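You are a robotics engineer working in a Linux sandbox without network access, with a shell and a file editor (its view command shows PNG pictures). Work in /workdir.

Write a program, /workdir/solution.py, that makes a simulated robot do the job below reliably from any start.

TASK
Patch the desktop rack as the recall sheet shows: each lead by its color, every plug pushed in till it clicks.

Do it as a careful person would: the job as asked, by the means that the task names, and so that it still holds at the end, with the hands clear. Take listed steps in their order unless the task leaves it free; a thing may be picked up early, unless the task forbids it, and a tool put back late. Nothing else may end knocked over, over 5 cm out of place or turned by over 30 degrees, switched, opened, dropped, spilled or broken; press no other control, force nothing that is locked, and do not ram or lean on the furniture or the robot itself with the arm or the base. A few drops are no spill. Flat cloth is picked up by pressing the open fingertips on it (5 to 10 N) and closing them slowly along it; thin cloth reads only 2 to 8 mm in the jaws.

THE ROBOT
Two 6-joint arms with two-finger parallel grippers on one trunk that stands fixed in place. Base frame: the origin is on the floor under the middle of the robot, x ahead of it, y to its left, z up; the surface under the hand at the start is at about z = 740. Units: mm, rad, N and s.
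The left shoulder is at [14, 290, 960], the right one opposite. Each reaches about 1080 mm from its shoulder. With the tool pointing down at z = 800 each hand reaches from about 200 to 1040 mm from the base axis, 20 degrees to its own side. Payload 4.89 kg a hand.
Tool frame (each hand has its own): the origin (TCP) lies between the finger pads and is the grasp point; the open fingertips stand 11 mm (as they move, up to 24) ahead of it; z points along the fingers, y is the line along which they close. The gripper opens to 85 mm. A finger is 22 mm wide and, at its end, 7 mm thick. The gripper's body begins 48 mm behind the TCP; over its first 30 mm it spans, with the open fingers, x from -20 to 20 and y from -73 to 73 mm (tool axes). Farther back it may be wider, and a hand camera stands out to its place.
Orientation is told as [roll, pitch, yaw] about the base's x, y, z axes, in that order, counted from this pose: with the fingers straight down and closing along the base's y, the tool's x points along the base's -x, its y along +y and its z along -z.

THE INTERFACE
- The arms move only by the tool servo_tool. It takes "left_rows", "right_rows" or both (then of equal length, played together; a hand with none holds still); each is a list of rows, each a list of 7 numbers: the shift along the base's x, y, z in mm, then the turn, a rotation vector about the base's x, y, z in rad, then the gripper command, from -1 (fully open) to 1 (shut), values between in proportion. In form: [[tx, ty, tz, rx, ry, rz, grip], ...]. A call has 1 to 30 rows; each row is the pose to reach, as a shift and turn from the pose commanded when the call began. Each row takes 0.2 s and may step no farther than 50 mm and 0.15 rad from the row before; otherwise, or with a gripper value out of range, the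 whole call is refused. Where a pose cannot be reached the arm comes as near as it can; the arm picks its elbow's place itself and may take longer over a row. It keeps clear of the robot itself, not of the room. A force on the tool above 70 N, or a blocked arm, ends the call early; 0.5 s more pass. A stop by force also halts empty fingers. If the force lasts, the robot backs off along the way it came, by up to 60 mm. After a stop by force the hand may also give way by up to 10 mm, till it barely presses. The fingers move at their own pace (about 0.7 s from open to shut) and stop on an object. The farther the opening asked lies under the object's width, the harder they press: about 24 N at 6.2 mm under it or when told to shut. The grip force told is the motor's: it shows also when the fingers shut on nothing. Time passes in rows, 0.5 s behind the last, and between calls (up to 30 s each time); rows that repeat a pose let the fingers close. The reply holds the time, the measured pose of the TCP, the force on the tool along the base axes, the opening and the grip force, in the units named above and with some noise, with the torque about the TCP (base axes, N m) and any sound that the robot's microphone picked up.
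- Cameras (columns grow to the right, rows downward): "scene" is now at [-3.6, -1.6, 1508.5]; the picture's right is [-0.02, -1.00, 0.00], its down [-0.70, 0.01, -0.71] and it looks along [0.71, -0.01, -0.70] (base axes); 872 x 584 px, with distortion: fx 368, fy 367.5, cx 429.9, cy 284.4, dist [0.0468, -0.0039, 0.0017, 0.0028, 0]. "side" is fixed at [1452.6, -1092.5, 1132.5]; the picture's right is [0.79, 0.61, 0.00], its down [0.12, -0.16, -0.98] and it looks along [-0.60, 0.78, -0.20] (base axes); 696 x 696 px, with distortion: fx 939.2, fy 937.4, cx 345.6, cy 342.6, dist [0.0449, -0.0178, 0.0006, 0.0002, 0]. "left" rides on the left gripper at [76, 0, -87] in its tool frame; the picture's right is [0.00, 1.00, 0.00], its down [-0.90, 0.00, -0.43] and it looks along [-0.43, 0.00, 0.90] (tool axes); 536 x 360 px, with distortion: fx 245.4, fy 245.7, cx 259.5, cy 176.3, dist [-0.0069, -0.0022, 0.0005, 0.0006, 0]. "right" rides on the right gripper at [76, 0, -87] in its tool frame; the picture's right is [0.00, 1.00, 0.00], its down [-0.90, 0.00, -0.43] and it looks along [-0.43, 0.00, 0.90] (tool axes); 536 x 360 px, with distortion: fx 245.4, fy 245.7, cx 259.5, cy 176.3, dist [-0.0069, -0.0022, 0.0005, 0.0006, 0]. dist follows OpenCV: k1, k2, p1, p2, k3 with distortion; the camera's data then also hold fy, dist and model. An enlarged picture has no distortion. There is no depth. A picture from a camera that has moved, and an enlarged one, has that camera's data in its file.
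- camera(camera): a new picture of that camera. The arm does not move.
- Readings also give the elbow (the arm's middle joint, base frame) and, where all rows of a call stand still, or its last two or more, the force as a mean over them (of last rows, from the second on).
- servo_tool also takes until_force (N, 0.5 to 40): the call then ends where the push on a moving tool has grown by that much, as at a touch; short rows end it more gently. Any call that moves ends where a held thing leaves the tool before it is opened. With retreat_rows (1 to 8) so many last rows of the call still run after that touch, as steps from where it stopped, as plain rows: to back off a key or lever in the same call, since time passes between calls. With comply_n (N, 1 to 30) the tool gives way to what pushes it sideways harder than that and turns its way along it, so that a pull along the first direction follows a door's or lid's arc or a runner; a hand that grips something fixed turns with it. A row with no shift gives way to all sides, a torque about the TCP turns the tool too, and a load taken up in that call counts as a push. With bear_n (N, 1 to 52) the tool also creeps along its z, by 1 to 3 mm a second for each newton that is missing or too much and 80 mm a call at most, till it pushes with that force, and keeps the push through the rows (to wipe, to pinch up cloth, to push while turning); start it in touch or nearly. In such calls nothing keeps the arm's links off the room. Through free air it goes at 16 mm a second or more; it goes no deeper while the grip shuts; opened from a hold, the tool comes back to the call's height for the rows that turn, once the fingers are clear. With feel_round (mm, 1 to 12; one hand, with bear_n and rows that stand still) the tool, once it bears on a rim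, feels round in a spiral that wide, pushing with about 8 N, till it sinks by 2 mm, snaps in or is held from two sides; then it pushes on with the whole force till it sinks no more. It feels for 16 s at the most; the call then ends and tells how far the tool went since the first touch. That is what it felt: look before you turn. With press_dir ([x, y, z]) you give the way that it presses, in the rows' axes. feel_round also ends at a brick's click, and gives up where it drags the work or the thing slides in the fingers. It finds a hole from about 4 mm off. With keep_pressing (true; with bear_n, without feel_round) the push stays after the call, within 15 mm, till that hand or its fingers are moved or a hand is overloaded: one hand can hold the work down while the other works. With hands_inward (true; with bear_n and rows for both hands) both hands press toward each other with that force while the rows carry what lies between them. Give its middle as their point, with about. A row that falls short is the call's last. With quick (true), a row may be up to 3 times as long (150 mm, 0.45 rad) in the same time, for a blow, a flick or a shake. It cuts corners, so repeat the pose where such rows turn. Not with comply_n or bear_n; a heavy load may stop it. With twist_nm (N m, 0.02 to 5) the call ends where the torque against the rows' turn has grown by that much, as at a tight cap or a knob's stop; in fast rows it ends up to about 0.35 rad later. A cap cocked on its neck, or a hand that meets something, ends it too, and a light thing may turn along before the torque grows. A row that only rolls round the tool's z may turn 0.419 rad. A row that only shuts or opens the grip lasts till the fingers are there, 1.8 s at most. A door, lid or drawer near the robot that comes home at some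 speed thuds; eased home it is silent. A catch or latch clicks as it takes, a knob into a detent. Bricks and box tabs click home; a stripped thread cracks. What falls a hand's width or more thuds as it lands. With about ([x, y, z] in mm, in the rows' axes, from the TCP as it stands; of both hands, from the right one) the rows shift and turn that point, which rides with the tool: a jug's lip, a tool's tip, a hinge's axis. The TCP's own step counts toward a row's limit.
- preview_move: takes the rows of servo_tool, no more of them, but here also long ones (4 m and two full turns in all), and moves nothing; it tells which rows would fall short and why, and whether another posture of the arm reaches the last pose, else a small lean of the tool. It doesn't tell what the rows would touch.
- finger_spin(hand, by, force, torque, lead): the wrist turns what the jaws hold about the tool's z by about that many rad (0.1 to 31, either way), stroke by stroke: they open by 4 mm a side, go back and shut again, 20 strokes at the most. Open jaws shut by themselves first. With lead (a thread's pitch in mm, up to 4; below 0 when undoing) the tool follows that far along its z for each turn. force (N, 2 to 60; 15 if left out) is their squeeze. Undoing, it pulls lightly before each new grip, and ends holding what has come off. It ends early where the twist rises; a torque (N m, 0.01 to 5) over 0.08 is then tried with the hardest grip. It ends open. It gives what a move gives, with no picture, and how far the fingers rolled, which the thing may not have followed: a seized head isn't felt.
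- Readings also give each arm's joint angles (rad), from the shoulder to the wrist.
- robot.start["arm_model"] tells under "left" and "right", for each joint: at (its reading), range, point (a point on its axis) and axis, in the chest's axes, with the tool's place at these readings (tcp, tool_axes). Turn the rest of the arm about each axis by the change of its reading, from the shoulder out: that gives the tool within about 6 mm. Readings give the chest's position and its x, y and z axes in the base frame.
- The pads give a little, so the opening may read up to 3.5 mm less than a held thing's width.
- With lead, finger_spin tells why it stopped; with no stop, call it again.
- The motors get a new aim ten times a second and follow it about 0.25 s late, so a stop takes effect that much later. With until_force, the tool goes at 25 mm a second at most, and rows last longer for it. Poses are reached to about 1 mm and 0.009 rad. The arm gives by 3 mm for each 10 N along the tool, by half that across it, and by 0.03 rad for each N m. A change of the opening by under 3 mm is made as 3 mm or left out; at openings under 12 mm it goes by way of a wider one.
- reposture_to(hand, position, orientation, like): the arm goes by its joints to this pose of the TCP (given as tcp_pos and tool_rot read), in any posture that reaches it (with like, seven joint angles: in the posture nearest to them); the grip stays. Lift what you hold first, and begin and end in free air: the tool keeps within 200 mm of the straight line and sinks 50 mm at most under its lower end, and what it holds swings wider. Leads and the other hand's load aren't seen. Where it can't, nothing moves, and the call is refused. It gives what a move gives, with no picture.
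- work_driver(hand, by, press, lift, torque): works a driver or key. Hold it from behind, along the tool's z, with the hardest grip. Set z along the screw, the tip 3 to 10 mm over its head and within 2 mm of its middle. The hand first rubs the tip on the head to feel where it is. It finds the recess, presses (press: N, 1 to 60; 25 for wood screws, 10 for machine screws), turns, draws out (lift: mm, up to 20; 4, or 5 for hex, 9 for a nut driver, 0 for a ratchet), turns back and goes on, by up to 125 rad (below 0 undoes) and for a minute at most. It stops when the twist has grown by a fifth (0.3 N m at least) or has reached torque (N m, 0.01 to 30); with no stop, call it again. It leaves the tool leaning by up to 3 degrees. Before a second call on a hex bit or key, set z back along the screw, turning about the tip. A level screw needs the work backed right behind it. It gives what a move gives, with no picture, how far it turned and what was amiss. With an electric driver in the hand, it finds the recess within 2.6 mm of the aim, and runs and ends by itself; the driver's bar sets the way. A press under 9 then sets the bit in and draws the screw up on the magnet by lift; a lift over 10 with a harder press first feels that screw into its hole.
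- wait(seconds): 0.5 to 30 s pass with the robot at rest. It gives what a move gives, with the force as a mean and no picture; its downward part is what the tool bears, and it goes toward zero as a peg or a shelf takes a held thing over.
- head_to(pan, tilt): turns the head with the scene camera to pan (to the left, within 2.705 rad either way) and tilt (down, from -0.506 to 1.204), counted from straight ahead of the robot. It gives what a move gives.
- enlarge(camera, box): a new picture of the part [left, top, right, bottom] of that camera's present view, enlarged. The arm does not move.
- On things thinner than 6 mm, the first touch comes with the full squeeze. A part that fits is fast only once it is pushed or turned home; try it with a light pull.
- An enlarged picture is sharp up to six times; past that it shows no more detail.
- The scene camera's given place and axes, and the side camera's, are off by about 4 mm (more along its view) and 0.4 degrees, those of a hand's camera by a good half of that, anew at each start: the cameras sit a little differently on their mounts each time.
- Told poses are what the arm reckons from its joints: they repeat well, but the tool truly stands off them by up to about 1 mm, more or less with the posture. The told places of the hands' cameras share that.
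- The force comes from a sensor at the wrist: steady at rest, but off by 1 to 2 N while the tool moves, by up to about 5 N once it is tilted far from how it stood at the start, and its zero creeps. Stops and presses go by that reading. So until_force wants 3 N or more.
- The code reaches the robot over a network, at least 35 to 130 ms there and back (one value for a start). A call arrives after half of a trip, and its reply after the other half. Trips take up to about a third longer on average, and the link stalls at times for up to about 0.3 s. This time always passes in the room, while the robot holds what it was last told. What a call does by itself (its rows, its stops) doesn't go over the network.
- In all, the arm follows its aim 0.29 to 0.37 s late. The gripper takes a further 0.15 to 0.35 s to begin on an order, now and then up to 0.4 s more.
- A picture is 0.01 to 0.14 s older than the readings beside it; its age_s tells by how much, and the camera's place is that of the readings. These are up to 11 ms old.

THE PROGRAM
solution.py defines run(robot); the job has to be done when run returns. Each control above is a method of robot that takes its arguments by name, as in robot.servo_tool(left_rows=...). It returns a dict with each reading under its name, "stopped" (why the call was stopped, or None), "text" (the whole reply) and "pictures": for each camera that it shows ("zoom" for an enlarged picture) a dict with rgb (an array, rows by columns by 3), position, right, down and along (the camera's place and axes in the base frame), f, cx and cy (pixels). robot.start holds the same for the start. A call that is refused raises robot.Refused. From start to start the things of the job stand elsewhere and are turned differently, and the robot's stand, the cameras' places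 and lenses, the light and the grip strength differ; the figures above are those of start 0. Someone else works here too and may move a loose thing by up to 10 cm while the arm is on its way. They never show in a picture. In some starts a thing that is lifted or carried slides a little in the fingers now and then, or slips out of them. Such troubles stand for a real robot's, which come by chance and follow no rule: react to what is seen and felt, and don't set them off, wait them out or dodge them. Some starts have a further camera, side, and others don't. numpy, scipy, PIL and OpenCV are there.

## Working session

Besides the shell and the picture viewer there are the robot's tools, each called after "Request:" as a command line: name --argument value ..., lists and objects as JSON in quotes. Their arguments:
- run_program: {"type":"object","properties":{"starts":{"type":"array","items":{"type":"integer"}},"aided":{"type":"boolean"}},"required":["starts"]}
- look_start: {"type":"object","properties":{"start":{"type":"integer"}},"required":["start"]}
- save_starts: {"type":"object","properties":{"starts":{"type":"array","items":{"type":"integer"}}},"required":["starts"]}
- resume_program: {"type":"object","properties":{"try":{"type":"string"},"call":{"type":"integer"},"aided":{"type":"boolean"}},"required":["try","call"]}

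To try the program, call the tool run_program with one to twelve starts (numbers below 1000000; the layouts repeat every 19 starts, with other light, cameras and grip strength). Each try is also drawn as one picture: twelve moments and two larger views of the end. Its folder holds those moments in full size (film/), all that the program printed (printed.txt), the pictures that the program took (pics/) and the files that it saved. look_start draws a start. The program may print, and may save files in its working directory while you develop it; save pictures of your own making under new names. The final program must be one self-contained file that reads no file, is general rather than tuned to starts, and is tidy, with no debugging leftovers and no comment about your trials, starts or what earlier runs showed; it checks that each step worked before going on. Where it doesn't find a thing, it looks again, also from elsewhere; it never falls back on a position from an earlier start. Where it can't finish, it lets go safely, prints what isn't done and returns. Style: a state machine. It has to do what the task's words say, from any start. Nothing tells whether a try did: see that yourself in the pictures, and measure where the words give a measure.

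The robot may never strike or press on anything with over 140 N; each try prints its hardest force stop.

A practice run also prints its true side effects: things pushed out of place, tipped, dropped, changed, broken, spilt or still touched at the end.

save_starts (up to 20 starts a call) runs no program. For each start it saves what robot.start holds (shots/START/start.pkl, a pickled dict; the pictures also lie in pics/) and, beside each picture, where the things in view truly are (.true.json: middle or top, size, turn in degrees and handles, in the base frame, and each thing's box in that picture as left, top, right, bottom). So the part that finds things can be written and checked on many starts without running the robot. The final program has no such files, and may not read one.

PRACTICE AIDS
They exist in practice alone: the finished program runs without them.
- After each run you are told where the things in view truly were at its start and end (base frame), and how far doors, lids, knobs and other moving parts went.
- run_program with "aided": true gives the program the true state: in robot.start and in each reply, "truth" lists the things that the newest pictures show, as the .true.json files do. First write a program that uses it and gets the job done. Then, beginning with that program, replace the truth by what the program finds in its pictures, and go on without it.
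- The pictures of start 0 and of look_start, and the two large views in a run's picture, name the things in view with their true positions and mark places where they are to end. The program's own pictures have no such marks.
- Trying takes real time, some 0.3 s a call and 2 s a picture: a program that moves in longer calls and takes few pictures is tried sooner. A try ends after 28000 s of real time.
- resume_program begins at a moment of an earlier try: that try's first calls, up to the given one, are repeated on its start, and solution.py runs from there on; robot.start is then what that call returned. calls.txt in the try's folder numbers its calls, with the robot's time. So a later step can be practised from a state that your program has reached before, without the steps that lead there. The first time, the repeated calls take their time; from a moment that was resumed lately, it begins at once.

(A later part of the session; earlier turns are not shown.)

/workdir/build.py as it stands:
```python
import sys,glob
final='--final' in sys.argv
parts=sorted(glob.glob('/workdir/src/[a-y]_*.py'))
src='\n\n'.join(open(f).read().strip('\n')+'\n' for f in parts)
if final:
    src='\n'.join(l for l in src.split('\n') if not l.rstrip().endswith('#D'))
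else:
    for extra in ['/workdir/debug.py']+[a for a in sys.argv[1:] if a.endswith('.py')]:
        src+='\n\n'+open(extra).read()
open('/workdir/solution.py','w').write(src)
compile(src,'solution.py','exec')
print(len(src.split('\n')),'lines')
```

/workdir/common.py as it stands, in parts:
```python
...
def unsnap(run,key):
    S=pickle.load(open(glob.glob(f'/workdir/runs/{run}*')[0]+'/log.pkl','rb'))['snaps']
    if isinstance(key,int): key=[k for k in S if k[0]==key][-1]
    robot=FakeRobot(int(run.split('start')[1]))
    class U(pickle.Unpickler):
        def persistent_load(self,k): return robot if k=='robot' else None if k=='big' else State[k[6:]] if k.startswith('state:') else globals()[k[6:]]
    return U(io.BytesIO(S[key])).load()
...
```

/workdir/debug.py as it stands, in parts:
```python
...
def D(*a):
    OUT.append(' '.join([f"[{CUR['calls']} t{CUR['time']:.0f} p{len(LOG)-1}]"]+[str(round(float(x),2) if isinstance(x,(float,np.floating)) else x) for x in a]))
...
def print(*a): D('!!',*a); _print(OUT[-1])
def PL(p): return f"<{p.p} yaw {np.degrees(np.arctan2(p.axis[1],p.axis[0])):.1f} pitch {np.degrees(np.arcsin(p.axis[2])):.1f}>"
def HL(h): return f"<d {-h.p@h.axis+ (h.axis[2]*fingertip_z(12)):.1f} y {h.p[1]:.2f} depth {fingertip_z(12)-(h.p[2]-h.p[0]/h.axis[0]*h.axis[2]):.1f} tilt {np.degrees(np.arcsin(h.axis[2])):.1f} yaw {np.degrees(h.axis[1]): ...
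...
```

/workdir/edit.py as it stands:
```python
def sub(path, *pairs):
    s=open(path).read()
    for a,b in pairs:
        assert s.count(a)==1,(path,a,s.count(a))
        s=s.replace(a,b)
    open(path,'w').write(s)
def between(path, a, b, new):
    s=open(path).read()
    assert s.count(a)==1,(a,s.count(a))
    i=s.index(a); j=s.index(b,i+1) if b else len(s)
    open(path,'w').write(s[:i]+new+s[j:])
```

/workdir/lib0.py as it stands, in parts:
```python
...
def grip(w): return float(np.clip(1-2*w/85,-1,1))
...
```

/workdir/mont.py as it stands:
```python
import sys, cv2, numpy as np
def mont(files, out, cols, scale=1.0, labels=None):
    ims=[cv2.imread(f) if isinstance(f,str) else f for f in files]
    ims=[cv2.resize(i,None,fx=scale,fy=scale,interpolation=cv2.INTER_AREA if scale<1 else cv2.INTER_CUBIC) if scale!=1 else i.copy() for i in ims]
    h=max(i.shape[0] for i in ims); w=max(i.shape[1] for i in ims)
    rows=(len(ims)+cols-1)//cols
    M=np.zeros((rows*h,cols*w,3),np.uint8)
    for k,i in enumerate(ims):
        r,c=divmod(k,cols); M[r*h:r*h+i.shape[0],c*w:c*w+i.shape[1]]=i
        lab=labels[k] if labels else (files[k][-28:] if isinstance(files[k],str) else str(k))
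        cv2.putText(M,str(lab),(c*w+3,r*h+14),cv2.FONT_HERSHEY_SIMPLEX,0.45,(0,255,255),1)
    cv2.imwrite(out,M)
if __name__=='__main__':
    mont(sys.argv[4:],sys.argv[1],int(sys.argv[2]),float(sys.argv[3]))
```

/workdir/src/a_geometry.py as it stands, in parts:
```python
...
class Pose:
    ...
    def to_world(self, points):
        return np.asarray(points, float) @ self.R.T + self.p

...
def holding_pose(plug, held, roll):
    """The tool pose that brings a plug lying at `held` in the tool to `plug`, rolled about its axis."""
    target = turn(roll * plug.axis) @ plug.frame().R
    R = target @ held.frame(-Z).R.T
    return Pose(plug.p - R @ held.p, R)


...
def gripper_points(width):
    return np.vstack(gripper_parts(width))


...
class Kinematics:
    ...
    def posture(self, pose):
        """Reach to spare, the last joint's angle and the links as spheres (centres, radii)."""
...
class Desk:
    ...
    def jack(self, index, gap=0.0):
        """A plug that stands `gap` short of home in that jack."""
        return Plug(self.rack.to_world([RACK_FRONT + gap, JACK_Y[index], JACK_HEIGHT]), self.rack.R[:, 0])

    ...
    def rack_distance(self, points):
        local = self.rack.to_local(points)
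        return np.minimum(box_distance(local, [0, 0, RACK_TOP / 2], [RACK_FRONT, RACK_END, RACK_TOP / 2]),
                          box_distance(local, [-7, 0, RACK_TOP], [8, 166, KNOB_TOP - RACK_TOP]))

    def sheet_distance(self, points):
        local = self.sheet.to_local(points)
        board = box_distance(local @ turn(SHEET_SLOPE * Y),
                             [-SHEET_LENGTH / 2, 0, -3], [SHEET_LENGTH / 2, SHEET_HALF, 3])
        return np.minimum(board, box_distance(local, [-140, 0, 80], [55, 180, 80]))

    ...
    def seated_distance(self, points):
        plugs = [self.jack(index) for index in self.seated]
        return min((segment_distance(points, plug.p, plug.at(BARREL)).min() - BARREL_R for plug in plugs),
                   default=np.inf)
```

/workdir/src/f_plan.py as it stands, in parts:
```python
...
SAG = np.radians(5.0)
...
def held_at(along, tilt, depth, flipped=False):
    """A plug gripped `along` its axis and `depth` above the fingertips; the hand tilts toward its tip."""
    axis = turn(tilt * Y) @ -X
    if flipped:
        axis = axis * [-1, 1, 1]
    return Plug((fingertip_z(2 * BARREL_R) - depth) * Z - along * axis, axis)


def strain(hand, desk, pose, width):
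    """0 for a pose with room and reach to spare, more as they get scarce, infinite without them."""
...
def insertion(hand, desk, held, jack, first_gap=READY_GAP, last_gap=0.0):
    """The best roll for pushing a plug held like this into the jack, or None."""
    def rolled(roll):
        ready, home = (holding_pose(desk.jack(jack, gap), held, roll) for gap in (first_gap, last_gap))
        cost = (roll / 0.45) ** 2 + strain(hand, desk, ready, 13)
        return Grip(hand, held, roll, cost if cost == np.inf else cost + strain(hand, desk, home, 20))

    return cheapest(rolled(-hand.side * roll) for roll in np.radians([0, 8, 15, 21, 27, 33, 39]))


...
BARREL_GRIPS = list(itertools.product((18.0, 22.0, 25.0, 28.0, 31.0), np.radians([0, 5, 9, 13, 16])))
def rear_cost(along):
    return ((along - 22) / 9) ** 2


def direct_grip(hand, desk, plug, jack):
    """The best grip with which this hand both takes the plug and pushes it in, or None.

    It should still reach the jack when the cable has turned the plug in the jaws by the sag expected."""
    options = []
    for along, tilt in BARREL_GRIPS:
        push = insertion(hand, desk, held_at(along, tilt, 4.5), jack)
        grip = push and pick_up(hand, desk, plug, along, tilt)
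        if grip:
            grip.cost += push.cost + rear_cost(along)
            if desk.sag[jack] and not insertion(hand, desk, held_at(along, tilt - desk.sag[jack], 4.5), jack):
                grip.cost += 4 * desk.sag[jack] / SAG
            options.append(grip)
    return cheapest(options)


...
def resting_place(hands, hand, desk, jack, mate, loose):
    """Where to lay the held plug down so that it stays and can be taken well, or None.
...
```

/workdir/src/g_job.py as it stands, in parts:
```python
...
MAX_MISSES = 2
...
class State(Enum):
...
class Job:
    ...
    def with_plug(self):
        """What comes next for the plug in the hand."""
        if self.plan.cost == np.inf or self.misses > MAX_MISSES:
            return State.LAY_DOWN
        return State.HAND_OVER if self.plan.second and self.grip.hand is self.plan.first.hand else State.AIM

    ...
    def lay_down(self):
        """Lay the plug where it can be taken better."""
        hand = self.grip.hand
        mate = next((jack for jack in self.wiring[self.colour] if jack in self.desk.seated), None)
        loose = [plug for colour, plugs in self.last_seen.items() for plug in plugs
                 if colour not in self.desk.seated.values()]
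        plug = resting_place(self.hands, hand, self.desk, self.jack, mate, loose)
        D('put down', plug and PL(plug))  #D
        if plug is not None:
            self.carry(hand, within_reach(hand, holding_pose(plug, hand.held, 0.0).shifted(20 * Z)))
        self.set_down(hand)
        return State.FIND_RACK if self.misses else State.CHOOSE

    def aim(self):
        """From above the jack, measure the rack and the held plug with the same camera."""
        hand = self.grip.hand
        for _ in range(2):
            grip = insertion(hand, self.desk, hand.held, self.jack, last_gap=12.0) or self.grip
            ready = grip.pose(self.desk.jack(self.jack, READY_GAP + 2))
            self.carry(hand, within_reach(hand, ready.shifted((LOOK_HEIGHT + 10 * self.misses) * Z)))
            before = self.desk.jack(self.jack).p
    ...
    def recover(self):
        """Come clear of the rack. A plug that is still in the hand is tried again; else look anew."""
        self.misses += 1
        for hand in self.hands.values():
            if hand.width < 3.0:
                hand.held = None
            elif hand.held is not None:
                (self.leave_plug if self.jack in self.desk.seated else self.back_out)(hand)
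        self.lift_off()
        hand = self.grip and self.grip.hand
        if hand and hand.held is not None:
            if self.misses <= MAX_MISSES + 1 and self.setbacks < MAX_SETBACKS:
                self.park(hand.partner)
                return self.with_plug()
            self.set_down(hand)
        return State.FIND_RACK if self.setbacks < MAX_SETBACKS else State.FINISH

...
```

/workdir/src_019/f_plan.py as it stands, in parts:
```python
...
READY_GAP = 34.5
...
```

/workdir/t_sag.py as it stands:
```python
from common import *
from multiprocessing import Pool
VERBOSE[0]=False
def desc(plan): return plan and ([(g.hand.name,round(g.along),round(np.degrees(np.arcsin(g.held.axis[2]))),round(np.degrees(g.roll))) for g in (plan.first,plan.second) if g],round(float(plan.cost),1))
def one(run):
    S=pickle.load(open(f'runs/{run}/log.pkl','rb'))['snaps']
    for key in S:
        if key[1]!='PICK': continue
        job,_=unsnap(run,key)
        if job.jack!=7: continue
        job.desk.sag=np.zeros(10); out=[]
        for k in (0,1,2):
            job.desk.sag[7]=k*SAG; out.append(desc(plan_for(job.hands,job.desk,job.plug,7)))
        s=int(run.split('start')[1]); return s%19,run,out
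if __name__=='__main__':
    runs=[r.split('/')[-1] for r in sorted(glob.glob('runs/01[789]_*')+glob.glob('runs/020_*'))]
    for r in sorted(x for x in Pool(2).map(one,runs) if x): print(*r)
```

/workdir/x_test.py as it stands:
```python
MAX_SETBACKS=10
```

```bash
cd /workdir && cat > t_sag2.py <<'E'
from common import *
job,_=unsnap('020_start73',(448,'LAY_DOWN'))
hand=job.grip.hand; desk=job.desk
print(HL(hand.held))
for held in (hand.held,held_at(25,0,4.5),held_at(25,0,7),held_at(25,0.087,4.5)):
  print(HL(held))
  for roll in (0,8,15,21,27,33):
    pose=holding_pose(desk.jack(7,READY_GAP),held,np.radians(roll)); reach,twist,sp,rad=hand.arm.posture(pose)
    pts=pose.to_world(gripper_points(13))
    print('  ',roll,round(reach,1),round(twist,2),round(desk.rack_distance(pts).min(),1),round(desk.seated_distance(pts),1),round(desk.sheet_distance(pts).min()),round((desk.sheet_distance(sp)-rad).min()), strain(hand,desk,holding_pose(desk.jack(7,12),held,np.radians(roll)),20))
E
python3 t_sag2.py
```

```text
<d 24.5 y 0.69 depth 6.2 tilt -0.0 yaw -0.1>
<d 24.5 y 0.69 depth 6.2 tilt -0.0 yaw -0.1>
   0 -49.0 -0.48 43.2 17.1 148 -25 inf
   8 -27.8 -0.44 42.8 16.9 147 -7 inf
   15 -10.4 -0.42 42.2 16.5 145 7 3.1636428925061835
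   21 3.5 -0.41 41.6 15.8 143 25 1.5942423196226128
   27 16.3 -0.4 40.8 15.1 140 43 inf
   33 27.6 -0.39 36.0 14.3 137 57 inf
<d 25.0 y 0.00 depth 4.5 tilt 0.0 yaw 0.0>
   0 -49.9 -0.48 44.1 18.1 149 -24 inf
   8 -28.6 -0.45 43.6 17.9 148 -7 inf
   15 -11.0 -0.42 43.1 17.2 146 7 3.0278039410865945
   21 3.0 -0.41 42.4 16.6 144 25 1.1493563395723694
   27 15.9 -0.4 41.7 15.9 141 44 1.9072899986991392
   33 27.3 -0.39 37.7 15.0 138 58 inf
<d 25.0 y 0.00 depth 7.0 tilt 0.0 yaw 0.0>
   0 -49.7 -0.48 43.5 17.9 148 -25 inf
   8 -28.6 -0.45 43.2 17.7 147 -8 inf
   15 -11.2 -0.43 42.5 17.2 145 7 inf
   21 2.7 -0.41 42.0 16.6 143 23 1.1597337928605047
   27 15.4 -0.4 41.2 15.9 140 42 1.9592427609986964
   33 26.7 -0.39 36.1 14.8 137 56 inf
<d 25.4 y 0.00 depth 4.5 tilt 5.0 yaw 0.0>
   0 -30.8 -0.49 39.7 17.9 138 -29 inf
   8 -9.7 -0.47 39.0 17.3 136 -12 inf
   15 7.7 -0.45 38.3 16.5 134 13 0.37451385479637284
   21 21.5 -0.45 37.1 15.6 132 34 0.7640446432552598
   27 34.1 -0.45 32.3 14.6 129 48 1.9947108424678643
   33 45.1 -0.45 27.0 13.5 125 57 inf
```

```bash
cd /workdir && python3 - <<'E'
from edit import *
sub('src/f_plan.py',
('''            grip.cost += push.cost + rear_cost(along)
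            if desk.sag[jack] and not insertion(hand, desk, held_at(along, tilt - desk.sag[jack], 4.5), jack):
                grip.cost += 4 * desk.sag[jack] / SAG
            options.append(grip)
''','''            sagged = insertion(hand, desk, held_at(along, tilt - sag, 6.5), jack) if sag else push
            grip.cost += rear_cost(along) + (max(push.cost, sagged.cost) if sagged else push.cost + 4 * sag / SAG)
            options.append(grip)
'''),
('''    options = []
    for along, tilt in BARREL_GRIPS:
        push = insertion(hand, desk, held_at(along, tilt, 4.5), jack)
''','''    options, sag = [], desk.sag[jack]
    for along, tilt in BARREL_GRIPS:
        push = insertion(hand, desk, held_at(along, tilt, 4.5), jack)
'''),
('np.radians([0, 8, 15, 21, 27, 33, 39])','np.radians([0, 8, 12, 15, 18, 21, 24, 27, 33, 39])'))
E
timeout 570 python3 t_sag.py | awk '!s[$1]++'
```

```text
0 019_start38 [([('right', 22, 0, 0)], 0.1), ([('right', 22, 0, 0)], 0.3), ([('right', 22, 5, 0)], 0.5)]
1 018_start20 [([('right', 25, 5, 0)], 0.7), ([('right', 25, 9, 0)], 1.5), ([('right', 28, 13, 0)], 2.5)]
2 017_start21 [([('right', 25, 5, 0)], 0.4), ([('right', 25, 5, 0)], 0.9), ([('right', 25, 9, 0)], 1.3)]
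3 018_start41 [([('right', 22, 0, 0)], 0.2), ([('right', 22, 5, 0)], 0.6), ([('right', 25, 9, 0)], 0.9)]
4 017_start23 [([('right', -15, 6, 0), ('left', 25, 5, -8)], 4.0), ([('right', -15, 6, 0), ('left', 25, 5, -8)], 4.0), ([('right', -15, 6, 0), ('left', 25, 5, -8)], 4.0)]
5 018_start24 [([('right', 25, 5, 0)], 0.6), ([('right', 25, 5, 0)], 1.0), ([('right', 25, 9, 0)], 1.5)]
6 018_start25 [([('right', 28, 9, 0)], 2.6), ([('right', 28, 13, 0)], 3.4), ([('right', -15, 0, 0), ('left', 25, 5, -8)], 3.5)]
7 018_start26 [([('right', 25, 5, 0)], 0.6), ([('right', 22, 5, 0)], 1.1), ([('right', 28, 13, 0)], 1.9)]
8 018_start27 [([('right', -15, 0, 0), ('left', 28, 9, -12)], 4.9), ([('right', -15, 0, 0), ('left', 28, 9, -12)], 4.9), ([('right', -15, 0, 0), ('left', 28, 9, -12)], 4.9)]
9 018_start28 [([('right', 22, 0, 0)], 0.2), ([('right', 25, 5, 0)], 0.6), ([('right', 25, 9, 0)], 0.9)]
10 018_start29 [([('right', -15, 0, 0), ('left', 28, 9, -8)], 4.7), ([('right', -15, 0, 0), ('left', 28, 9, -8)], 4.7), ([('right', -15, 0, 0), ('left', 28, 9, -8)], 4.7)]
11 018_start30 [([('right', -15, 0, 0), ('left', 22, 0, -8)], 3.4), ([('right', -15, 0, 0), ('left', 22, 0, -8)], 3.4), ([('right', -15, 0, 0), ('left', 22, 0, -8)], 3.4)]
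12 019_start50 [([('right', -15, 0, 0), ('left', 31, 13, -12)], 6.1), ([('right', -15, 0, 0), ('left', 31, 13, -12)], 6.1), ([('right', -15, 0, 0), ('left', 31, 13, -12)], 6.1)]
13 018_start32 [([('right', -15, 0, 0), ('left', 22, 0, 0)], 3.2), ([('right', -15, 0, 0), ('left', 22, 0, 0)], 3.2), ([('right', -15, 0, 0), ('left', 22, 0, 0)], 3.2)]
14 018_start33 [([('right', 22, 0, 0)], 0.0), ([('right', 22, 0, 0)], 0.1), ([('right', 25, 5, 0)], 0.4)]
15 020_start72 [([('right', -15, 0, 0), ('left', 22, 0, -8)], 3.3), ([('right', -15, 0, 0), ('left', 22, 0, -8)], 3.3), ([('right', -15, 0, 0), ('left', 22, 0, -8)], 3.3)]
16 020_start73 [([('right', 28, 9, 0)], 2.3), ([('right', 25, 9, 0)], 3.1), ([('right', -15, 0, 0), ('left', 22, 0, 0)], 3.2)]
17 019_start55 [([('right', -15, 0, 0), ('left', 28, 9, -8)], 4.5), ([('right', -15, 0, 0), ('left', 28, 9, -8)], 4.5), ([('right', -15, 0, 0), ('left', 28, 9, -8)], 4.5)]
18 018_start37 [([('right', -15, 6, 0), ('left', 25, 5, -8)], 4.1), ([('right', -15, 6, 0), ('left', 25, 5, -8)], 4.1), ([('right', -15, 6, 0), ('left', 25, 5, -8)], 4.1)]
```

```bash
cd /workdir && python3 - <<'E'
from edit import *
sub('src/g_job.py',
('''        if self.plan.cost == np.inf or self.misses > MAX_MISSES:
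            return State.LAY_DOWN
''','''        if self.plan.cost == np.inf or (self.misses > MAX_MISSES and self.better_place()):
            return State.LAY_DOWN
'''),
('''        hand = self.grip.hand
        mate = next((jack for jack in self.wiring[self.colour] if jack in self.desk.seated), None)
        loose = [plug for colour, plugs in self.last_seen.items() for plug in plugs
                 if colour not in self.desk.seated.values()]
        plug = resting_place(self.hands, hand, self.desk, self.jack, mate, loose)
        D('put down', plug and PL(plug))  #D
''','''        hand, plug = self.grip.hand, self.better_place()
        D('put down', plug and PL(plug))  #D
'''),
('''        return State.FIND_RACK if self.misses else State.CHOOSE

''','''        return State.FIND_RACK if self.misses else State.CHOOSE

    def better_place(self):
        mate = next((jack for jack in self.wiring[self.colour] if jack in self.desk.seated), None)
        loose = [plug for colour, plugs in self.last_seen.items() for plug in plugs
                 if colour not in self.desk.seated.values()]
        return resting_place(self.hands, self.grip.hand, self.desk, self.jack, mate, loose)

'''),
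('if self.misses <= MAX_MISSES + 1 and','if self.misses <= 2 * MAX_MISSES + 1 and'))
E
python3 build.py x_test.py; python3 -c "print([19*100+k for k in range(19)])"
```

```text
1844 lines
[1900, 1901, 1902, 1903, 1904, 1905, 1906, 1907, 1908, 1909, 1910, 1911, 1912, 1913, 1914, 1915, 1916, 1917, 1918]
```

Request:
run_program --starts '[1900,1901,1902,1903,1904,1905,1906,1907,1915,1916,1917,1912]'

```text
start 1900: the program ran to its end; ended at 998 s after 391 calls; force stops 0; side effects: none; picture: runs/021_start1900/film.png
truly, at the start (base frame, mm): red lead middle [823.0, -293.0, 748.0]; red plug middle [697.0, -307.0, 751.0], turned 87.0 degrees; red plug middle [699.0, -267.0, 751.0], turned 87.0 degrees; yellow lead middle [819.0, -370.0, 748.0]; yellow plug middle [693.0, -383.0, 751.0], turned 87.0 degrees; yellow plug middle [695.0, -343.0, 751.0], turned 87.0 degrees; green lead middle [815.0, -445.0, 748.0]; green plug middle [690.0, -459.0, 751.0], turned 87.0 degrees; green plug middle [692.0, -419.0, 751.0], turned 87.0 degrees; white lead middle [824.0, 225.0, 748.0]; white plug middle [699.0, 205.0, 751.0], turned 90.0 degrees; white plug middle [699.0, 245.0, 751.0], turned 90.0 degrees; blue lead middle [824.0, 325.0, 748.0]; blue plug middle [699.0, 305.0, 751.0], turned 90.0 degrees; blue plug middle [699.0, 345.0, 751.0], turned 90.0 degrees; recall sheet middle [525.0, -50.0, 873.0], turned 90.0 degrees
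truly, at the end (base frame, mm): red lead middle [881.0, -164.0, 766.0]; red plug middle [778.0, -99.0, 784.0], turned 88.0 degrees; red plug middle [774.0, -203.0, 784.0], turned 88.0 degrees; yellow lead middle [886.0, -124.0, 768.0]; yellow plug middle [779.0, -64.0, 784.0], turned 88.0 degrees; yellow plug middle [775.0, -168.0, 784.0], turned 88.0 degrees; green lead middle [878.0, -50.0, 776.0]; green plug middle [783.0, 41.0, 784.0], turned 88.0 degrees; green plug middle [776.0, -133.0, 784.0], turned 88.0 degrees; white lead middle [886.0, 36.0, 766.0]; white plug middle [784.0, 76.0, 784.0], turned 88.0 degrees; white plug middle [780.0, -28.0, 784.0], turned 88.0 degrees; blue lead middle [888.0, 69.0, 766.0]; blue plug middle [785.0, 111.0, 784.0], turned 88.0 degrees; blue plug middle [782.0, 7.0, 784.0], turned 88.0 degrees; teal t-shirt middle [560.0, 540.0, 767.0], its own corners (two of the hem, then the upper outer ends) [[537.0, 591.0, 748.0], [566.0, 536.0, 747.0], [498.0, 508.0, 746.0], [675.0, 584.0, 746.0]], the middle of its top edge [595.0, 495.0, 747.0], 22% lying open
[390 t994 p60] !! All plugs have clicked in as the sheet shows.
calls 391 pics 61 real s 1560

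start 1901: the program ran to its end; ended at 992 s after 390 calls; force stops 0; side effects: none; picture: runs/021_start1901/film.png
truly, at the start (base frame, mm): red lead middle [927.0, -360.0, 748.0]; red plug middle [802.0, -381.0, 751.0], turned 90.0 degrees; red plug middle [802.0, -341.0, 751.0], turned 91.0 degrees; yellow lead middle [928.0, -436.0, 748.0]; yellow plug middle [803.0, -457.0, 751.0], turned 90.0 degrees; yellow plug middle [802.0, -417.0, 751.0], turned 90.0 degrees; green lead middle [928.0, -512.0, 748.0]; green plug middle [803.0, -533.0, 751.0], turned 90.0 degrees; green plug middle [803.0, -493.0, 751.0], turned 90.0 degrees; white lead middle [924.0, 175.0, 748.0]; white plug middle [799.0, 155.0, 751.0], turned 90.0 degrees; white plug middle [799.0, 195.0, 751.0], turned 90.0 degrees; blue lead middle [924.0, 275.0, 748.0]; blue plug middle [799.0, 255.0, 751.0], turned 90.0 degrees; blue plug middle [799.0, 295.0, 751.0], turned 90.0 degrees; recall sheet middle [624.0, -105.0, 873.0], turned 90.0 degrees
truly, at the end (base frame, mm): red lead middle [960.0, -211.0, 764.0]; red plug middle [851.0, -153.0, 784.0], turned 90.0 degrees; red plug middle [851.0, -257.0, 784.0], turned 91.0 degrees; yellow lead middle [962.0, -172.0, 766.0]; yellow plug middle [851.0, -118.0, 784.0], turned 90.0 degrees; yellow plug middle [851.0, -222.0, 784.0], turned 90.0 degrees; green lead middle [951.0, -99.0, 778.0]; green plug middle [851.0, -13.0, 784.0], turned 90.0 degrees; green plug middle [851.0, -187.0, 784.0], turned 90.0 degrees; white lead middle [960.0, -27.0, 764.0]; white plug middle [851.0, 22.0, 784.0], turned 90.0 degrees; white plug middle [851.0, -82.0, 784.0], turned 91.0 degrees; blue lead middle [960.0, 10.0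, 765.0]; blue plug middle [850.0, 57.0, 784.0], turned 90.0 degrees; blue plug middle [851.0, -47.0, 784.0], turned 90.0 degrees; teal t-shirt middle [660.0, 490.0, 767.0], its own corners (two of the hem, then the upper outer ends) [[637.0, 541.0, 748.0], [666.0, 486.0, 747.0], [598.0, 458.0, 746.0], [775.0, 534.0, 746.0]], the middle of its top edge [695.0, 445.0, 747.0], 22% lying open
[389 t987 p60] !! All plugs have clicked in as the sheet shows.
calls 390 pics 61 real s 1502

start 1902: the program ran to its end; ended at 1016 s after 402 calls; force stops 0; side effects: none; picture: runs/021_start1902/film.png
truly, at the start (base frame, mm): red lead middle [824.0, -195.0, 748.0]; red plug middle [700.0, -221.0, 751.0], turned 93.0 degrees; red plug middle [698.0, -181.0, 751.0], turned 93.0 degrees; yellow lead middle [828.0, -271.0, 748.0]; yellow plug middle [704.0, -297.0, 751.0], turned 93.0 degrees; yellow plug middle [702.0, -257.0, 751.0], turned 93.0 degrees; green lead middle [832.0, -347.0, 748.0]; green plug middle [708.0, -373.0, 751.0], turned 93.0 degrees; green plug middle [706.0, -333.0, 751.0], turned 93.0 degrees; white lead middle [824.0, 325.0, 748.0]; white plug middle [699.0, 305.0, 751.0], turned 90.0 degrees; white plug middle [699.0, 345.0, 751.0], turned 90.0 degrees; blue lead middle [824.0, 425.0, 748.0]; blue plug middle [699.0, 405.0, 751.0], turned 90.0 degrees; blue plug middle [699.0, 445.0, 751.0], turned 90.0 degrees; recall sheet middle [525.0, 50.0, 873.0], turned 90.0 degrees
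truly, at the end (base frame, mm): red lead middle [863.0, -56.0, 765.0]; red plug middle [754.0, 4.0, 784.0], turned 91.0 degrees; red plug middle [756.0, -101.0, 784.0], turned 92.0 degrees; yellow lead middle [865.0, -14.0, 767.0]; yellow plug middle [753.0, 39.0, 784.0], turned 91.0 degrees; yellow plug middle [755.0, -66.0, 784.0], turned 91.0 degrees; green lead middle [853.0, 58.0, 779.0]; green plug middle [751.0, 144.0, 784.0], turned 91.0 degrees; green plug middle [755.0, -31.0, 784.0], turned 92.0 degrees; white lead middle [860.0, 134.0, 765.0]; white plug middle [750.0, 179.0, 784.0], turned 91.0 degrees; white plug middle [752.0, 74.0, 784.0], turned 92.0 degrees; blue lead middle [860.0, 168.0, 765.0]; blue plug middle [750.0, 214.0, 784.0], turned 91.0 degrees; blue plug middle [752.0, 109.0, 784.0], turned 91.0 degrees; teal t-shirt middle [560.0, 640.0, 767.0], its own corners (two of the hem, then the upper outer ends) [[537.0, 691.0, 748.0], [566.0, 636.0, 747.0], [498.0, 608.0, 746.0], [675.0, 684.0, 746.0]], the middle of its top edge [595.0, 595.0, 747.0], 22% lying open
[401 t1013 p62] !! All plugs have clicked in as the sheet shows.
calls 402 pics 63 real s 1599

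start 1903: the program ran to its end; ended at 1028 s after 389 calls; force stops 0; side effects: none; picture: runs/021_start1903/film.png
truly, at the start (base frame, mm): red lead middle [865.0, -305.0, 748.0]; red plug middle [744.0, -345.0, 751.0], turned 99.0 degrees; red plug middle [738.0, -305.0, 751.0], turned 99.0 degrees; yellow lead middle [877.0, -381.0, 748.0]; yellow plug middle [756.0, -420.0, 751.0], turned 99.0 degrees; yellow plug middle [750.0, -380.0, 751.0], turned 99.0 degrees; green lead middle [888.0, -456.0, 748.0]; green plug middle [768.0, -495.0, 751.0], turned 99.0 degrees; green plug middle [762.0, -455.0, 751.0], turned 99.0 degrees; white lead middle [879.0, 223.0, 748.0]; white plug middle [753.0, 206.0, 751.0], turned 89.0 degrees; white plug middle [754.0, 246.0, 751.0], turned 89.0 degrees; blue lead middle [881.0, 324.0, 748.0]; blue plug middle [756.0, 306.0, 751.0], turned 89.0 degrees; blue plug middle [756.0, 346.0, 751.0], turned 89.0 degrees; recall sheet middle [575.0, -50.0, 873.0], turned 90.0 degrees
truly, at the end (base frame, mm): red lead middle [907.0, -164.0, 764.0]; red plug middle [800.0, -103.0, 784.0], turned 89.0 degrees; red plug middle [799.0, -208.0, 784.0], turned 90.0 degrees; yellow lead middle [911.0, -122.0, 767.0]; yellow plug middle [800.0, -68.0, 784.0], turned 89.0 degrees; yellow plug middle [800.0, -173.0, 784.0], turned 90.0 degrees; green lead middle [900.0, -50.0, 777.0]; green plug middle [800.0, 37.0, 784.0], turned 89.0 degrees; green plug middle [800.0, -138.0, 784.0], turned 90.0 degrees; white lead middle [910.0, 23.0, 765.0]; white plug middle [801.0, 72.0, 784.0], turned 89.0 degrees; white plug middle [800.0, -33.0, 784.0], turned 90.0 degrees; blue lead middle [911.0, 58.0,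 766.0]; blue plug middle [801.0, 107.0, 784.0], turned 90.0 degrees; blue plug middle [800.0, 2.0, 784.0], turned 90.0 degrees; teal t-shirt middle [610.0, 540.0, 767.0], its own corners (two of the hem, then the upper outer ends) [[587.0, 591.0, 748.0], [616.0, 536.0, 747.0], [548.0, 508.0, 746.0], [725.0, 584.0, 746.0]], the middle of its top edge [645.0, 495.0, 747.0], 22% lying open
[388 t1024 p60] !! All plugs have clicked in as the sheet shows.
calls 389 pics 61 real s 1551

start 1904: the program ran to its end; ended at 1060 s after 421 calls; force stops 0; side effects: none; picture: runs/021_start1904/film.png
truly, at the start (base frame, mm): red lead middle [980.0, -143.0, 748.0]; red plug middle [855.0, -163.0, 751.0], turned 90.0 degrees; red plug middle [855.0, -123.0, 751.0], turned 90.0 degrees; yellow lead middle [981.0, -219.0, 748.0]; yellow plug middle [856.0, -239.0, 751.0], turned 90.0 degrees; yellow plug middle [855.0, -199.0, 751.0], turned 90.0 degrees; green lead middle [981.0, -295.0, 748.0]; green plug middle [856.0, -315.0, 751.0], turned 90.0 degrees; green plug middle [856.0, -275.0, 751.0], turned 90.0 degrees; white lead middle [974.0, 375.0, 748.0]; white plug middle [849.0, 355.0, 751.0], turned 90.0 degrees; white plug middle [849.0, 395.0, 751.0], turned 90.0 degrees; blue lead middle [974.0, 475.0, 748.0]; blue plug middle [849.0, 455.0, 751.0], turned 90.0 degrees; blue plug middle [849.0, 495.0, 751.0], turned 90.0 degrees; recall sheet middle [675.0, 100.0, 873.0], turned 90.0 degrees
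truly, at the end (base frame, mm): red lead middle [1010.0, -9.0, 761.0]; red plug middle [901.0, 47.0, 784.0], turned 89.0 degrees; red plug middle [901.0, -57.0, 784.0], turned 90.0 degrees; yellow lead middle [1013.0, 32.0, 766.0]; yellow plug middle [901.0, 82.0, 784.0], turned 89.0 degrees; yellow plug middle [901.0, -22.0, 784.0], turned 90.0 degrees; green lead middle [1001.0, 103.0, 779.0]; green plug middle [901.0, 188.0, 784.0], turned -89.0 degrees; green plug middle [901.0, 13.0, 784.0], turned 90.0 degrees; white lead middle [1010.0, 175.0, 764.0]; white plug middle [901.0, 222.0, 784.0], turned 90.0 degrees; white plug middle [901.0, 118.0, 784.0], turned 91.0 degrees; blue lead middle [1011.0, 209.0, 764.0]; blue plug middle [901.0, 257.0, 784.0], turned 90.0 degrees; blue plug middle [901.0, 153.0, 784.0], turned 90.0 degrees; teal t-shirt middle [710.0, 690.0, 767.0], its own corners (two of the hem, then the upper outer ends) [[687.0, 741.0, 748.0], [716.0, 686.0, 747.0], [648.0, 658.0, 746.0], [825.0, 734.0, 746.0]], the middle of its top edge [745.0, 645.0, 747.0], 22% lying open
[420 t1056 p63] !! All plugs have clicked in as the sheet shows.
calls 421 pics 64 real s 1583

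start 1905: the program ran to its end; ended at 1018 s after 390 calls; force stops 0; side effects: none; picture: runs/021_start1905/film.png
truly, at the start (base frame, mm): red lead middle [813.0, -203.0, 748.0]; red plug middle [689.0, -225.0, 751.0], turned 91.0 degrees; red plug middle [688.0, -185.0, 751.0], turned 91.0 degrees; yellow lead middle [815.0, -280.0, 748.0]; yellow plug middle [690.0, -301.0, 751.0], turned 91.0 degrees; yellow plug middle [689.0, -261.0, 751.0], turned 91.0 degrees; green lead middle [816.0, -356.0, 748.0]; green plug middle [691.0, -377.0, 751.0], turned 91.0 degrees; green plug middle [691.0, -337.0, 751.0], turned 91.0 degrees; white lead middle [824.0, 325.0, 748.0]; white plug middle [699.0, 305.0, 751.0], turned 90.0 degrees; white plug middle [699.0, 345.0, 751.0], turned 90.0 degrees; blue lead middle [824.0, 425.0, 748.0]; blue plug middle [699.0, 405.0, 751.0], turned 90.0 degrees; blue plug middle [699.0, 445.0, 751.0], turned 90.0 degrees; recall sheet middle [525.0, 50.0, 873.0], turned 90.0 degrees
truly, at the end (base frame, mm): red lead middle [864.0, -67.0, 765.0]; red plug middle [760.0, -1.0, 784.0], turned 88.0 degrees; red plug middle [756.0, -105.0, 784.0], turned 89.0 degrees; yellow lead middle [868.0, -25.0, 767.0]; yellow plug middle [760.0, 34.0, 784.0], turned 88.0 degrees; yellow plug middle [757.0, -70.0, 784.0], turned 88.0 degrees; green lead middle [860.0, 49.0, 778.0]; green plug middle [764.0, 139.0, 784.0], turned 88.0 degrees; green plug middle [758.0, -35.0, 784.0], turned 88.0 degrees; white lead middle [871.0, 127.0, 765.0]; white plug middle [765.0, 174.0, 784.0], turned 88.0 degrees; white plug middle [762.0, 70.0, 784.0], turned 88.0 degrees; blue lead middle [873.0, 160.0, 766.0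]; blue plug middle [766.0, 209.0, 784.0], turned 88.0 degrees; blue plug middle [763.0, 105.0, 784.0], turned 88.0 degrees; teal t-shirt middle [560.0, 640.0, 767.0], its own corners (two of the hem, then the upper outer ends) [[537.0, 691.0, 748.0], [566.0, 636.0, 747.0], [498.0, 608.0, 746.0], [675.0, 684.0, 746.0]], the middle of its top edge [595.0, 595.0, 747.0], 22% lying open
[389 t1013 p60] !! All plugs have clicked in as the sheet shows.
calls 390 pics 61 real s 1550

start 1906: the program ran to its end; ended at 962 s after 386 calls; force stops 0; side effects: none; picture: runs/021_start1906/film.png
truly, at the start (base frame, mm): red lead middle [924.0, -299.0, 748.0]; red plug middle [799.0, -319.0, 751.0], turned 90.0 degrees; red plug middle [799.0, -279.0, 751.0], turned 90.0 degrees; yellow lead middle [924.0, -375.0, 748.0]; yellow plug middle [799.0, -395.0, 751.0], turned 90.0 degrees; yellow plug middle [799.0, -355.0, 751.0], turned 90.0 degrees; green lead middle [924.0, -451.0, 748.0]; green plug middle [799.0, -471.0, 751.0], turned 90.0 degrees; green plug middle [799.0, -431.0, 751.0], turned 90.0 degrees; white lead middle [924.0, 225.0, 748.0]; white plug middle [799.0, 205.0, 751.0], turned 90.0 degrees; white plug middle [799.0, 245.0, 751.0], turned 90.0 degrees; blue lead middle [924.0, 325.0, 748.0]; blue plug middle [799.0, 305.0, 751.0], turned 90.0 degrees; blue plug middle [799.0, 345.0, 751.0], turned 90.0 degrees; recall sheet middle [625.0, -50.0, 873.0], turned 90.0 degrees
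truly, at the end (base frame, mm): red lead middle [959.0, -161.0, 764.0]; red plug middle [851.0, -103.0, 784.0], turned 89.0 degrees; red plug middle [851.0, -207.0, 784.0], turned 90.0 degrees; yellow lead middle [961.0, -123.0, 767.0]; yellow plug middle [851.0, -68.0, 784.0], turned 90.0 degrees; yellow plug middle [851.0, -172.0, 784.0], turned 90.0 degrees; green lead middle [951.0, -50.0, 778.0]; green plug middle [851.0, 37.0, 784.0], turned 90.0 degrees; green plug middle [851.0, -137.0, 784.0], turned 90.0 degrees; white lead middle [961.0, 24.0, 765.0]; white plug middle [851.0, 72.0, 784.0], turned 89.0 degrees; white plug middle [851.0, -32.0, 784.0], turned 90.0 degrees; blue lead middle [961.0, 59.0, 766.0]; blue plug middle [851.0, 107.0, 784.0], turned 90.0 degrees; blue plug middle [851.0, 3.0, 784.0], turned 90.0 degrees; teal t-shirt middle [660.0, 540.0, 767.0], its own corners (two of the hem, then the upper outer ends) [[637.0, 591.0, 748.0], [666.0, 536.0, 747.0], [598.0, 508.0, 746.0], [775.0, 584.0, 746.0]], the middle of its top edge [695.0, 495.0, 747.0], 22% lying open
[385 t958 p60] !! All plugs have clicked in as the sheet shows.
calls 386 pics 61 real s 1500

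start 1907: the program ran to its end; ended at 1051 s after 386 calls; force stops 0; side effects: none; picture: runs/021_start1907/film.png
truly, at the start (base frame, mm): red lead middle [870.0, -308.0, 748.0]; red plug middle [745.0, -326.0, 751.0], turned 89.0 degrees; red plug middle [746.0, -286.0, 751.0], turned 89.0 degrees; yellow lead middle [869.0, -385.0, 748.0]; yellow plug middle [744.0, -402.0, 751.0], turned 89.0 degrees; yellow plug middle [744.0, -362.0, 751.0], turned 89.0 degrees; green lead middle [867.0, -461.0, 748.0]; green plug middle [742.0, -478.0, 751.0], turned 89.0 degrees; green plug middle [743.0, -438.0, 751.0], turned 89.0 degrees; white lead middle [874.0, 225.0, 748.0]; white plug middle [749.0, 205.0, 751.0], turned 90.0 degrees; white plug middle [749.0, 245.0, 751.0], turned 90.0 degrees; blue lead middle [874.0, 325.0, 748.0]; blue plug middle [749.0, 305.0, 751.0], turned 90.0 degrees; blue plug middle [749.0, 345.0, 751.0], turned 90.0 degrees; lead tray middle [835.0, 275.0, 745.0], turned 90.0 degrees
truly, at the end (base frame, mm): red lead middle [929.0, -160.0, 763.0]; red plug middle [822.0, -99.0, 784.0], turned 89.0 degrees; red plug middle [822.0, -203.0, 784.0], turned 90.0 degrees; yellow lead middle [930.0, -124.0, 767.0]; yellow plug middle [822.0, -64.0, 784.0], turned 90.0 degrees; yellow plug middle [822.0, -168.0, 784.0], turned 90.0 degrees; green lead middle [920.0, -47.0, 775.0]; green plug middle [823.0, 41.0, 784.0], turned 89.0 degrees; green plug middle [822.0, -133.0, 784.0], turned 90.0 degrees; white lead middle [930.0, 33.0, 765.0]; white plug middle [823.0, 76.0, 784.0], turned 90.0 degrees; white plug middle [822.0, -28.0, 784.0], turned 90.0 degrees; blue lead middle [929.0, 69.0, 766.0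]; blue plug middle [823.0, 111.0, 784.0], turned 90.0 degrees; blue plug middle [822.0, 6.0, 784.0], turned 90.0 degrees; teal t-shirt middle [610.0, 540.0, 767.0], its own corners (two of the hem, then the upper outer ends) [[587.0, 591.0, 748.0], [616.0, 536.0, 747.0], [548.0, 508.0, 746.0], [725.0, 584.0, 746.0]], the middle of its top edge [645.0, 495.0, 747.0], 22% lying open
[385 t1046 p62] !! All plugs have clicked in as the sheet shows.
calls 386 pics 63 real s 1581

start 1915: the program ran to its end; ended at 1034 s after 401 calls; force stops 0; side effects: none; picture: runs/021_start1915/film.png
truly, at the start (base frame, mm): red lead middle [924.0, -249.0, 748.0]; red plug middle [799.0, -269.0, 751.0], turned 90.0 degrees; red plug middle [799.0, -229.0, 751.0], turned 90.0 degrees; yellow lead middle [924.0, -325.0, 748.0]; yellow plug middle [799.0, -345.0, 751.0], turned 90.0 degrees; yellow plug middle [799.0, -305.0, 751.0], turned 90.0 degrees; green lead middle [924.0, -401.0, 748.0]; green plug middle [799.0, -421.0, 751.0], turned 90.0 degrees; green plug middle [799.0, -381.0, 751.0], turned 90.0 degrees; white lead middle [924.0, 275.0, 748.0]; white plug middle [799.0, 255.0, 751.0], turned 90.0 degrees; white plug middle [799.0, 295.0, 751.0], turned 90.0 degrees; blue lead middle [924.0, 375.0, 748.0]; blue plug middle [799.0, 355.0, 751.0], turned 90.0 degrees; blue plug middle [799.0, 395.0, 751.0], turned 90.0 degrees; recall sheet middle [625.0, 0.0, 873.0], turned 90.0 degrees
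truly, at the end (base frame, mm): red lead middle [960.0, -111.0, 764.0]; red plug middle [851.0, -53.0, 784.0], turned 90.0 degrees; red plug middle [851.0, -157.0, 784.0], turned 90.0 degrees; yellow lead middle [962.0, -71.0, 766.0]; yellow plug middle [851.0, -18.0, 784.0], turned 90.0 degrees; yellow plug middle [851.0, -122.0, 784.0], turned 90.0 degrees; green lead middle [953.0, 2.0, 779.0]; green plug middle [851.0, 88.0, 784.0], turned 90.0 degrees; green plug middle [851.0, -87.0, 784.0], turned 90.0 degrees; white lead middle [961.0, 73.0, 764.0]; white plug middle [851.0, 122.0, 784.0], turned 90.0 degrees; white plug middle [851.0, 18.0, 784.0], turned 90.0 degrees; blue lead middle [961.0, 110.0, 765.0]; blue plug middle [851.0, 157.0, 784.0], turned 90.0 degrees; blue plug middle [851.0, 53.0, 784.0], turned 90.0 degrees; teal t-shirt middle [660.0, 590.0, 767.0], its own corners (two of the hem, then the upper outer ends) [[637.0, 641.0, 748.0], [666.0, 586.0, 747.0], [598.0, 558.0, 746.0], [775.0, 634.0, 746.0]], the middle of its top edge [695.0, 545.0, 747.0], 22% lying open
[400 t1030 p61] !! All plugs have clicked in as the sheet shows.
calls 401 pics 62 real s 1557

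start 1916: the program ran to its end; ended at 1007 s after 391 calls; force stops 0; side effects: none; picture: runs/021_start1916/film.png
truly, at the start (base frame, mm): red lead middle [863.0, -210.0, 748.0]; red plug middle [738.0, -229.0, 751.0], turned 90.0 degrees; red plug middle [738.0, -189.0, 751.0], turned 90.0 degrees; yellow lead middle [862.0, -286.0, 748.0]; yellow plug middle [737.0, -305.0, 751.0], turned 90.0 degrees; yellow plug middle [737.0, -265.0, 751.0], turned 90.0 degrees; green lead middle [862.0, -362.0, 748.0]; green plug middle [737.0, -381.0, 751.0], turned 90.0 degrees; green plug middle [737.0, -341.0, 751.0], turned 90.0 degrees; white lead middle [874.0, 325.0, 748.0]; white plug middle [749.0, 305.0, 751.0], turned 90.0 degrees; white plug middle [749.0, 345.0, 751.0], turned 90.0 degrees; blue lead middle [874.0, 425.0, 748.0]; blue plug middle [749.0, 405.0, 751.0], turned 90.0 degrees; blue plug middle [749.0, 445.0, 751.0], turned 90.0 degrees; recall sheet middle [575.0, 50.0, 873.0], turned 90.0 degrees
truly, at the end (base frame, mm): red lead middle [909.0, -64.0, 765.0]; red plug middle [801.0, -3.0, 784.0], turned 90.0 degrees; red plug middle [801.0, -107.0, 784.0], turned 91.0 degrees; yellow lead middle [911.0, -22.0, 767.0]; yellow plug middle [801.0, 32.0, 784.0], turned 90.0 degrees; yellow plug middle [801.0, -72.0, 784.0], turned 90.0 degrees; green lead middle [900.0, 50.0, 778.0]; green plug middle [801.0, 137.0, 784.0], turned 90.0 degrees; green plug middle [801.0, -37.0, 784.0], turned 90.0 degrees; white lead middle [911.0, 125.0, 765.0]; white plug middle [801.0, 172.0, 784.0], turned 90.0 degrees; white plug middle [801.0, 68.0, 784.0], turned 90.0 degrees; blue lead middle [911.0, 159.0, 765.0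]; blue plug middle [801.0, 207.0, 784.0], turned 90.0 degrees; blue plug middle [801.0, 103.0, 784.0], turned 90.0 degrees; teal t-shirt middle [610.0, 640.0, 767.0], its own corners (two of the hem, then the upper outer ends) [[587.0, 691.0, 748.0], [616.0, 636.0, 747.0], [548.0, 608.0, 746.0], [725.0, 684.0, 746.0]], the middle of its top edge [645.0, 595.0, 747.0], 22% lying open
[390 t1002 p60] !! All plugs have clicked in as the sheet shows.
calls 391 pics 61 real s 1564

start 1917: the program ran to its end; ended at 1002 s after 399 calls; force stops 0; side effects: none; picture: runs/021_start1917/film.png
truly, at the start (base frame, mm): red lead middle [972.0, -209.0, 748.0]; red plug middle [847.0, -223.0, 751.0], turned 87.0 degrees; red plug middle [849.0, -183.0, 751.0], turned 87.0 degrees; yellow lead middle [969.0, -285.0, 748.0]; yellow plug middle [843.0, -299.0, 751.0], turned 87.0 degrees; yellow plug middle [845.0, -259.0, 751.0], turned 87.0 degrees; green lead middle [965.0, -361.0, 748.0]; green plug middle [839.0, -375.0, 751.0], turned 87.0 degrees; green plug middle [841.0, -335.0, 751.0], turned 87.0 degrees; white lead middle [974.0, 325.0, 748.0]; white plug middle [849.0, 305.0, 751.0], turned 90.0 degrees; white plug middle [849.0, 345.0, 751.0], turned 90.0 degrees; blue lead middle [974.0, 425.0, 748.0]; blue plug middle [849.0, 405.0, 751.0], turned 90.0 degrees; blue plug middle [849.0, 445.0, 751.0], turned 90.0 degrees; recall sheet middle [675.0, 50.0, 873.0], turned 90.0 degrees
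truly, at the end (base frame, mm): red lead middle [1011.0, -58.0, 764.0]; red plug middle [901.0, -3.0, 784.0], turned 89.0 degrees; red plug middle [901.0, -107.0, 784.0], turned 90.0 degrees; yellow lead middle [1012.0, -19.0, 766.0]; yellow plug middle [901.0, 32.0, 784.0], turned 90.0 degrees; yellow plug middle [901.0, -72.0, 784.0], turned 90.0 degrees; green lead middle [1000.0, 51.0, 781.0]; green plug middle [901.0, 137.0, 784.0], turned -90.0 degrees; green plug middle [901.0, -37.0, 784.0], turned 90.0 degrees; white lead middle [1011.0, 123.0, 764.0]; white plug middle [901.0, 172.0, 784.0], turned 90.0 degrees; white plug middle [901.0, 68.0, 784.0], turned 90.0 degrees; blue lead middle [1010.0, 161.0, 765.0]; blue plug middle [901.0, 207.0, 784.0], turned 90.0 degrees; blue plug middle [901.0, 103.0, 784.0], turned 91.0 degrees; teal t-shirt middle [710.0, 640.0, 767.0], its own corners (two of the hem, then the upper outer ends) [[687.0, 691.0, 748.0], [716.0, 636.0, 747.0], [648.0, 608.0, 746.0], [825.0, 684.0, 746.0]], the middle of its top edge [745.0, 595.0, 747.0], 22% lying open
[398 t996 p60] !! All plugs have clicked in as the sheet shows.
calls 399 pics 61 real s 1533

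start 1912: the program ran to its end; ended at 1051 s after 425 calls; force stops 0; side effects: none; picture: runs/021_start1912/film.png
truly, at the start (base frame, mm): red lead middle [974.0, -299.0, 748.0]; red plug middle [849.0, -319.0, 751.0], turned 90.0 degrees; red plug middle [849.0, -279.0, 751.0], turned 90.0 degrees; yellow lead middle [974.0, -375.0, 748.0]; yellow plug middle [849.0, -395.0, 751.0], turned 90.0 degrees; yellow plug middle [849.0, -355.0, 751.0], turned 90.0 degrees; green lead middle [974.0, -451.0, 748.0]; green plug middle [849.0, -471.0, 751.0], turned 90.0 degrees; green plug middle [849.0, -431.0, 751.0], turned 90.0 degrees; white lead middle [974.0, 223.0, 748.0]; white plug middle [849.0, 203.0, 751.0], turned 90.0 degrees; white plug middle [849.0, 243.0, 751.0], turned 90.0 degrees; blue lead middle [973.0, 323.0, 748.0]; blue plug middle [848.0, 303.0, 751.0], turned 90.0 degrees; blue plug middle [848.0, 343.0, 751.0], turned 90.0 degrees; recall sheet middle [675.0, -50.0, 873.0], turned 90.0 degrees
truly, at the end (base frame, mm): red lead middle [1010.0, -160.0, 764.0]; red plug middle [901.0, -103.0, 784.0], turned 90.0 degrees; red plug middle [901.0, -207.0, 784.0], turned 91.0 degrees; yellow lead middle [1012.0, -119.0, 766.0]; yellow plug middle [901.0, -68.0, 784.0], turned 90.0 degrees; yellow plug middle [901.0, -172.0, 784.0], turned 90.0 degrees; green lead middle [1001.0, -48.0, 780.0]; green plug middle [901.0, 38.0, 784.0], turned -88.0 degrees; green plug middle [901.0, -137.0, 784.0], turned 90.0 degrees; white lead middle [1011.0, 22.0, 764.0]; white plug middle [901.0, 72.0, 784.0], turned 90.0 degrees; white plug middle [901.0, -32.0, 784.0], turned 91.0 degrees; blue lead middle [1012.0,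 55.0, 768.0]; blue plug middle [901.0, 107.0, 784.0], turned 90.0 degrees; blue plug middle [901.0, 3.0, 784.0], turned 91.0 degrees; teal t-shirt middle [710.0, 540.0, 767.0], its own corners (two of the hem, then the upper outer ends) [[687.0, 591.0, 748.0], [716.0, 536.0, 747.0], [648.0, 508.0, 746.0], [825.0, 584.0, 746.0]], the middle of its top edge [745.0, 495.0, 747.0], 22% lying open
[424 t1046 p62] !! All plugs have clicked in as the sheet shows.
calls 425 pics 63 real s 1577
```

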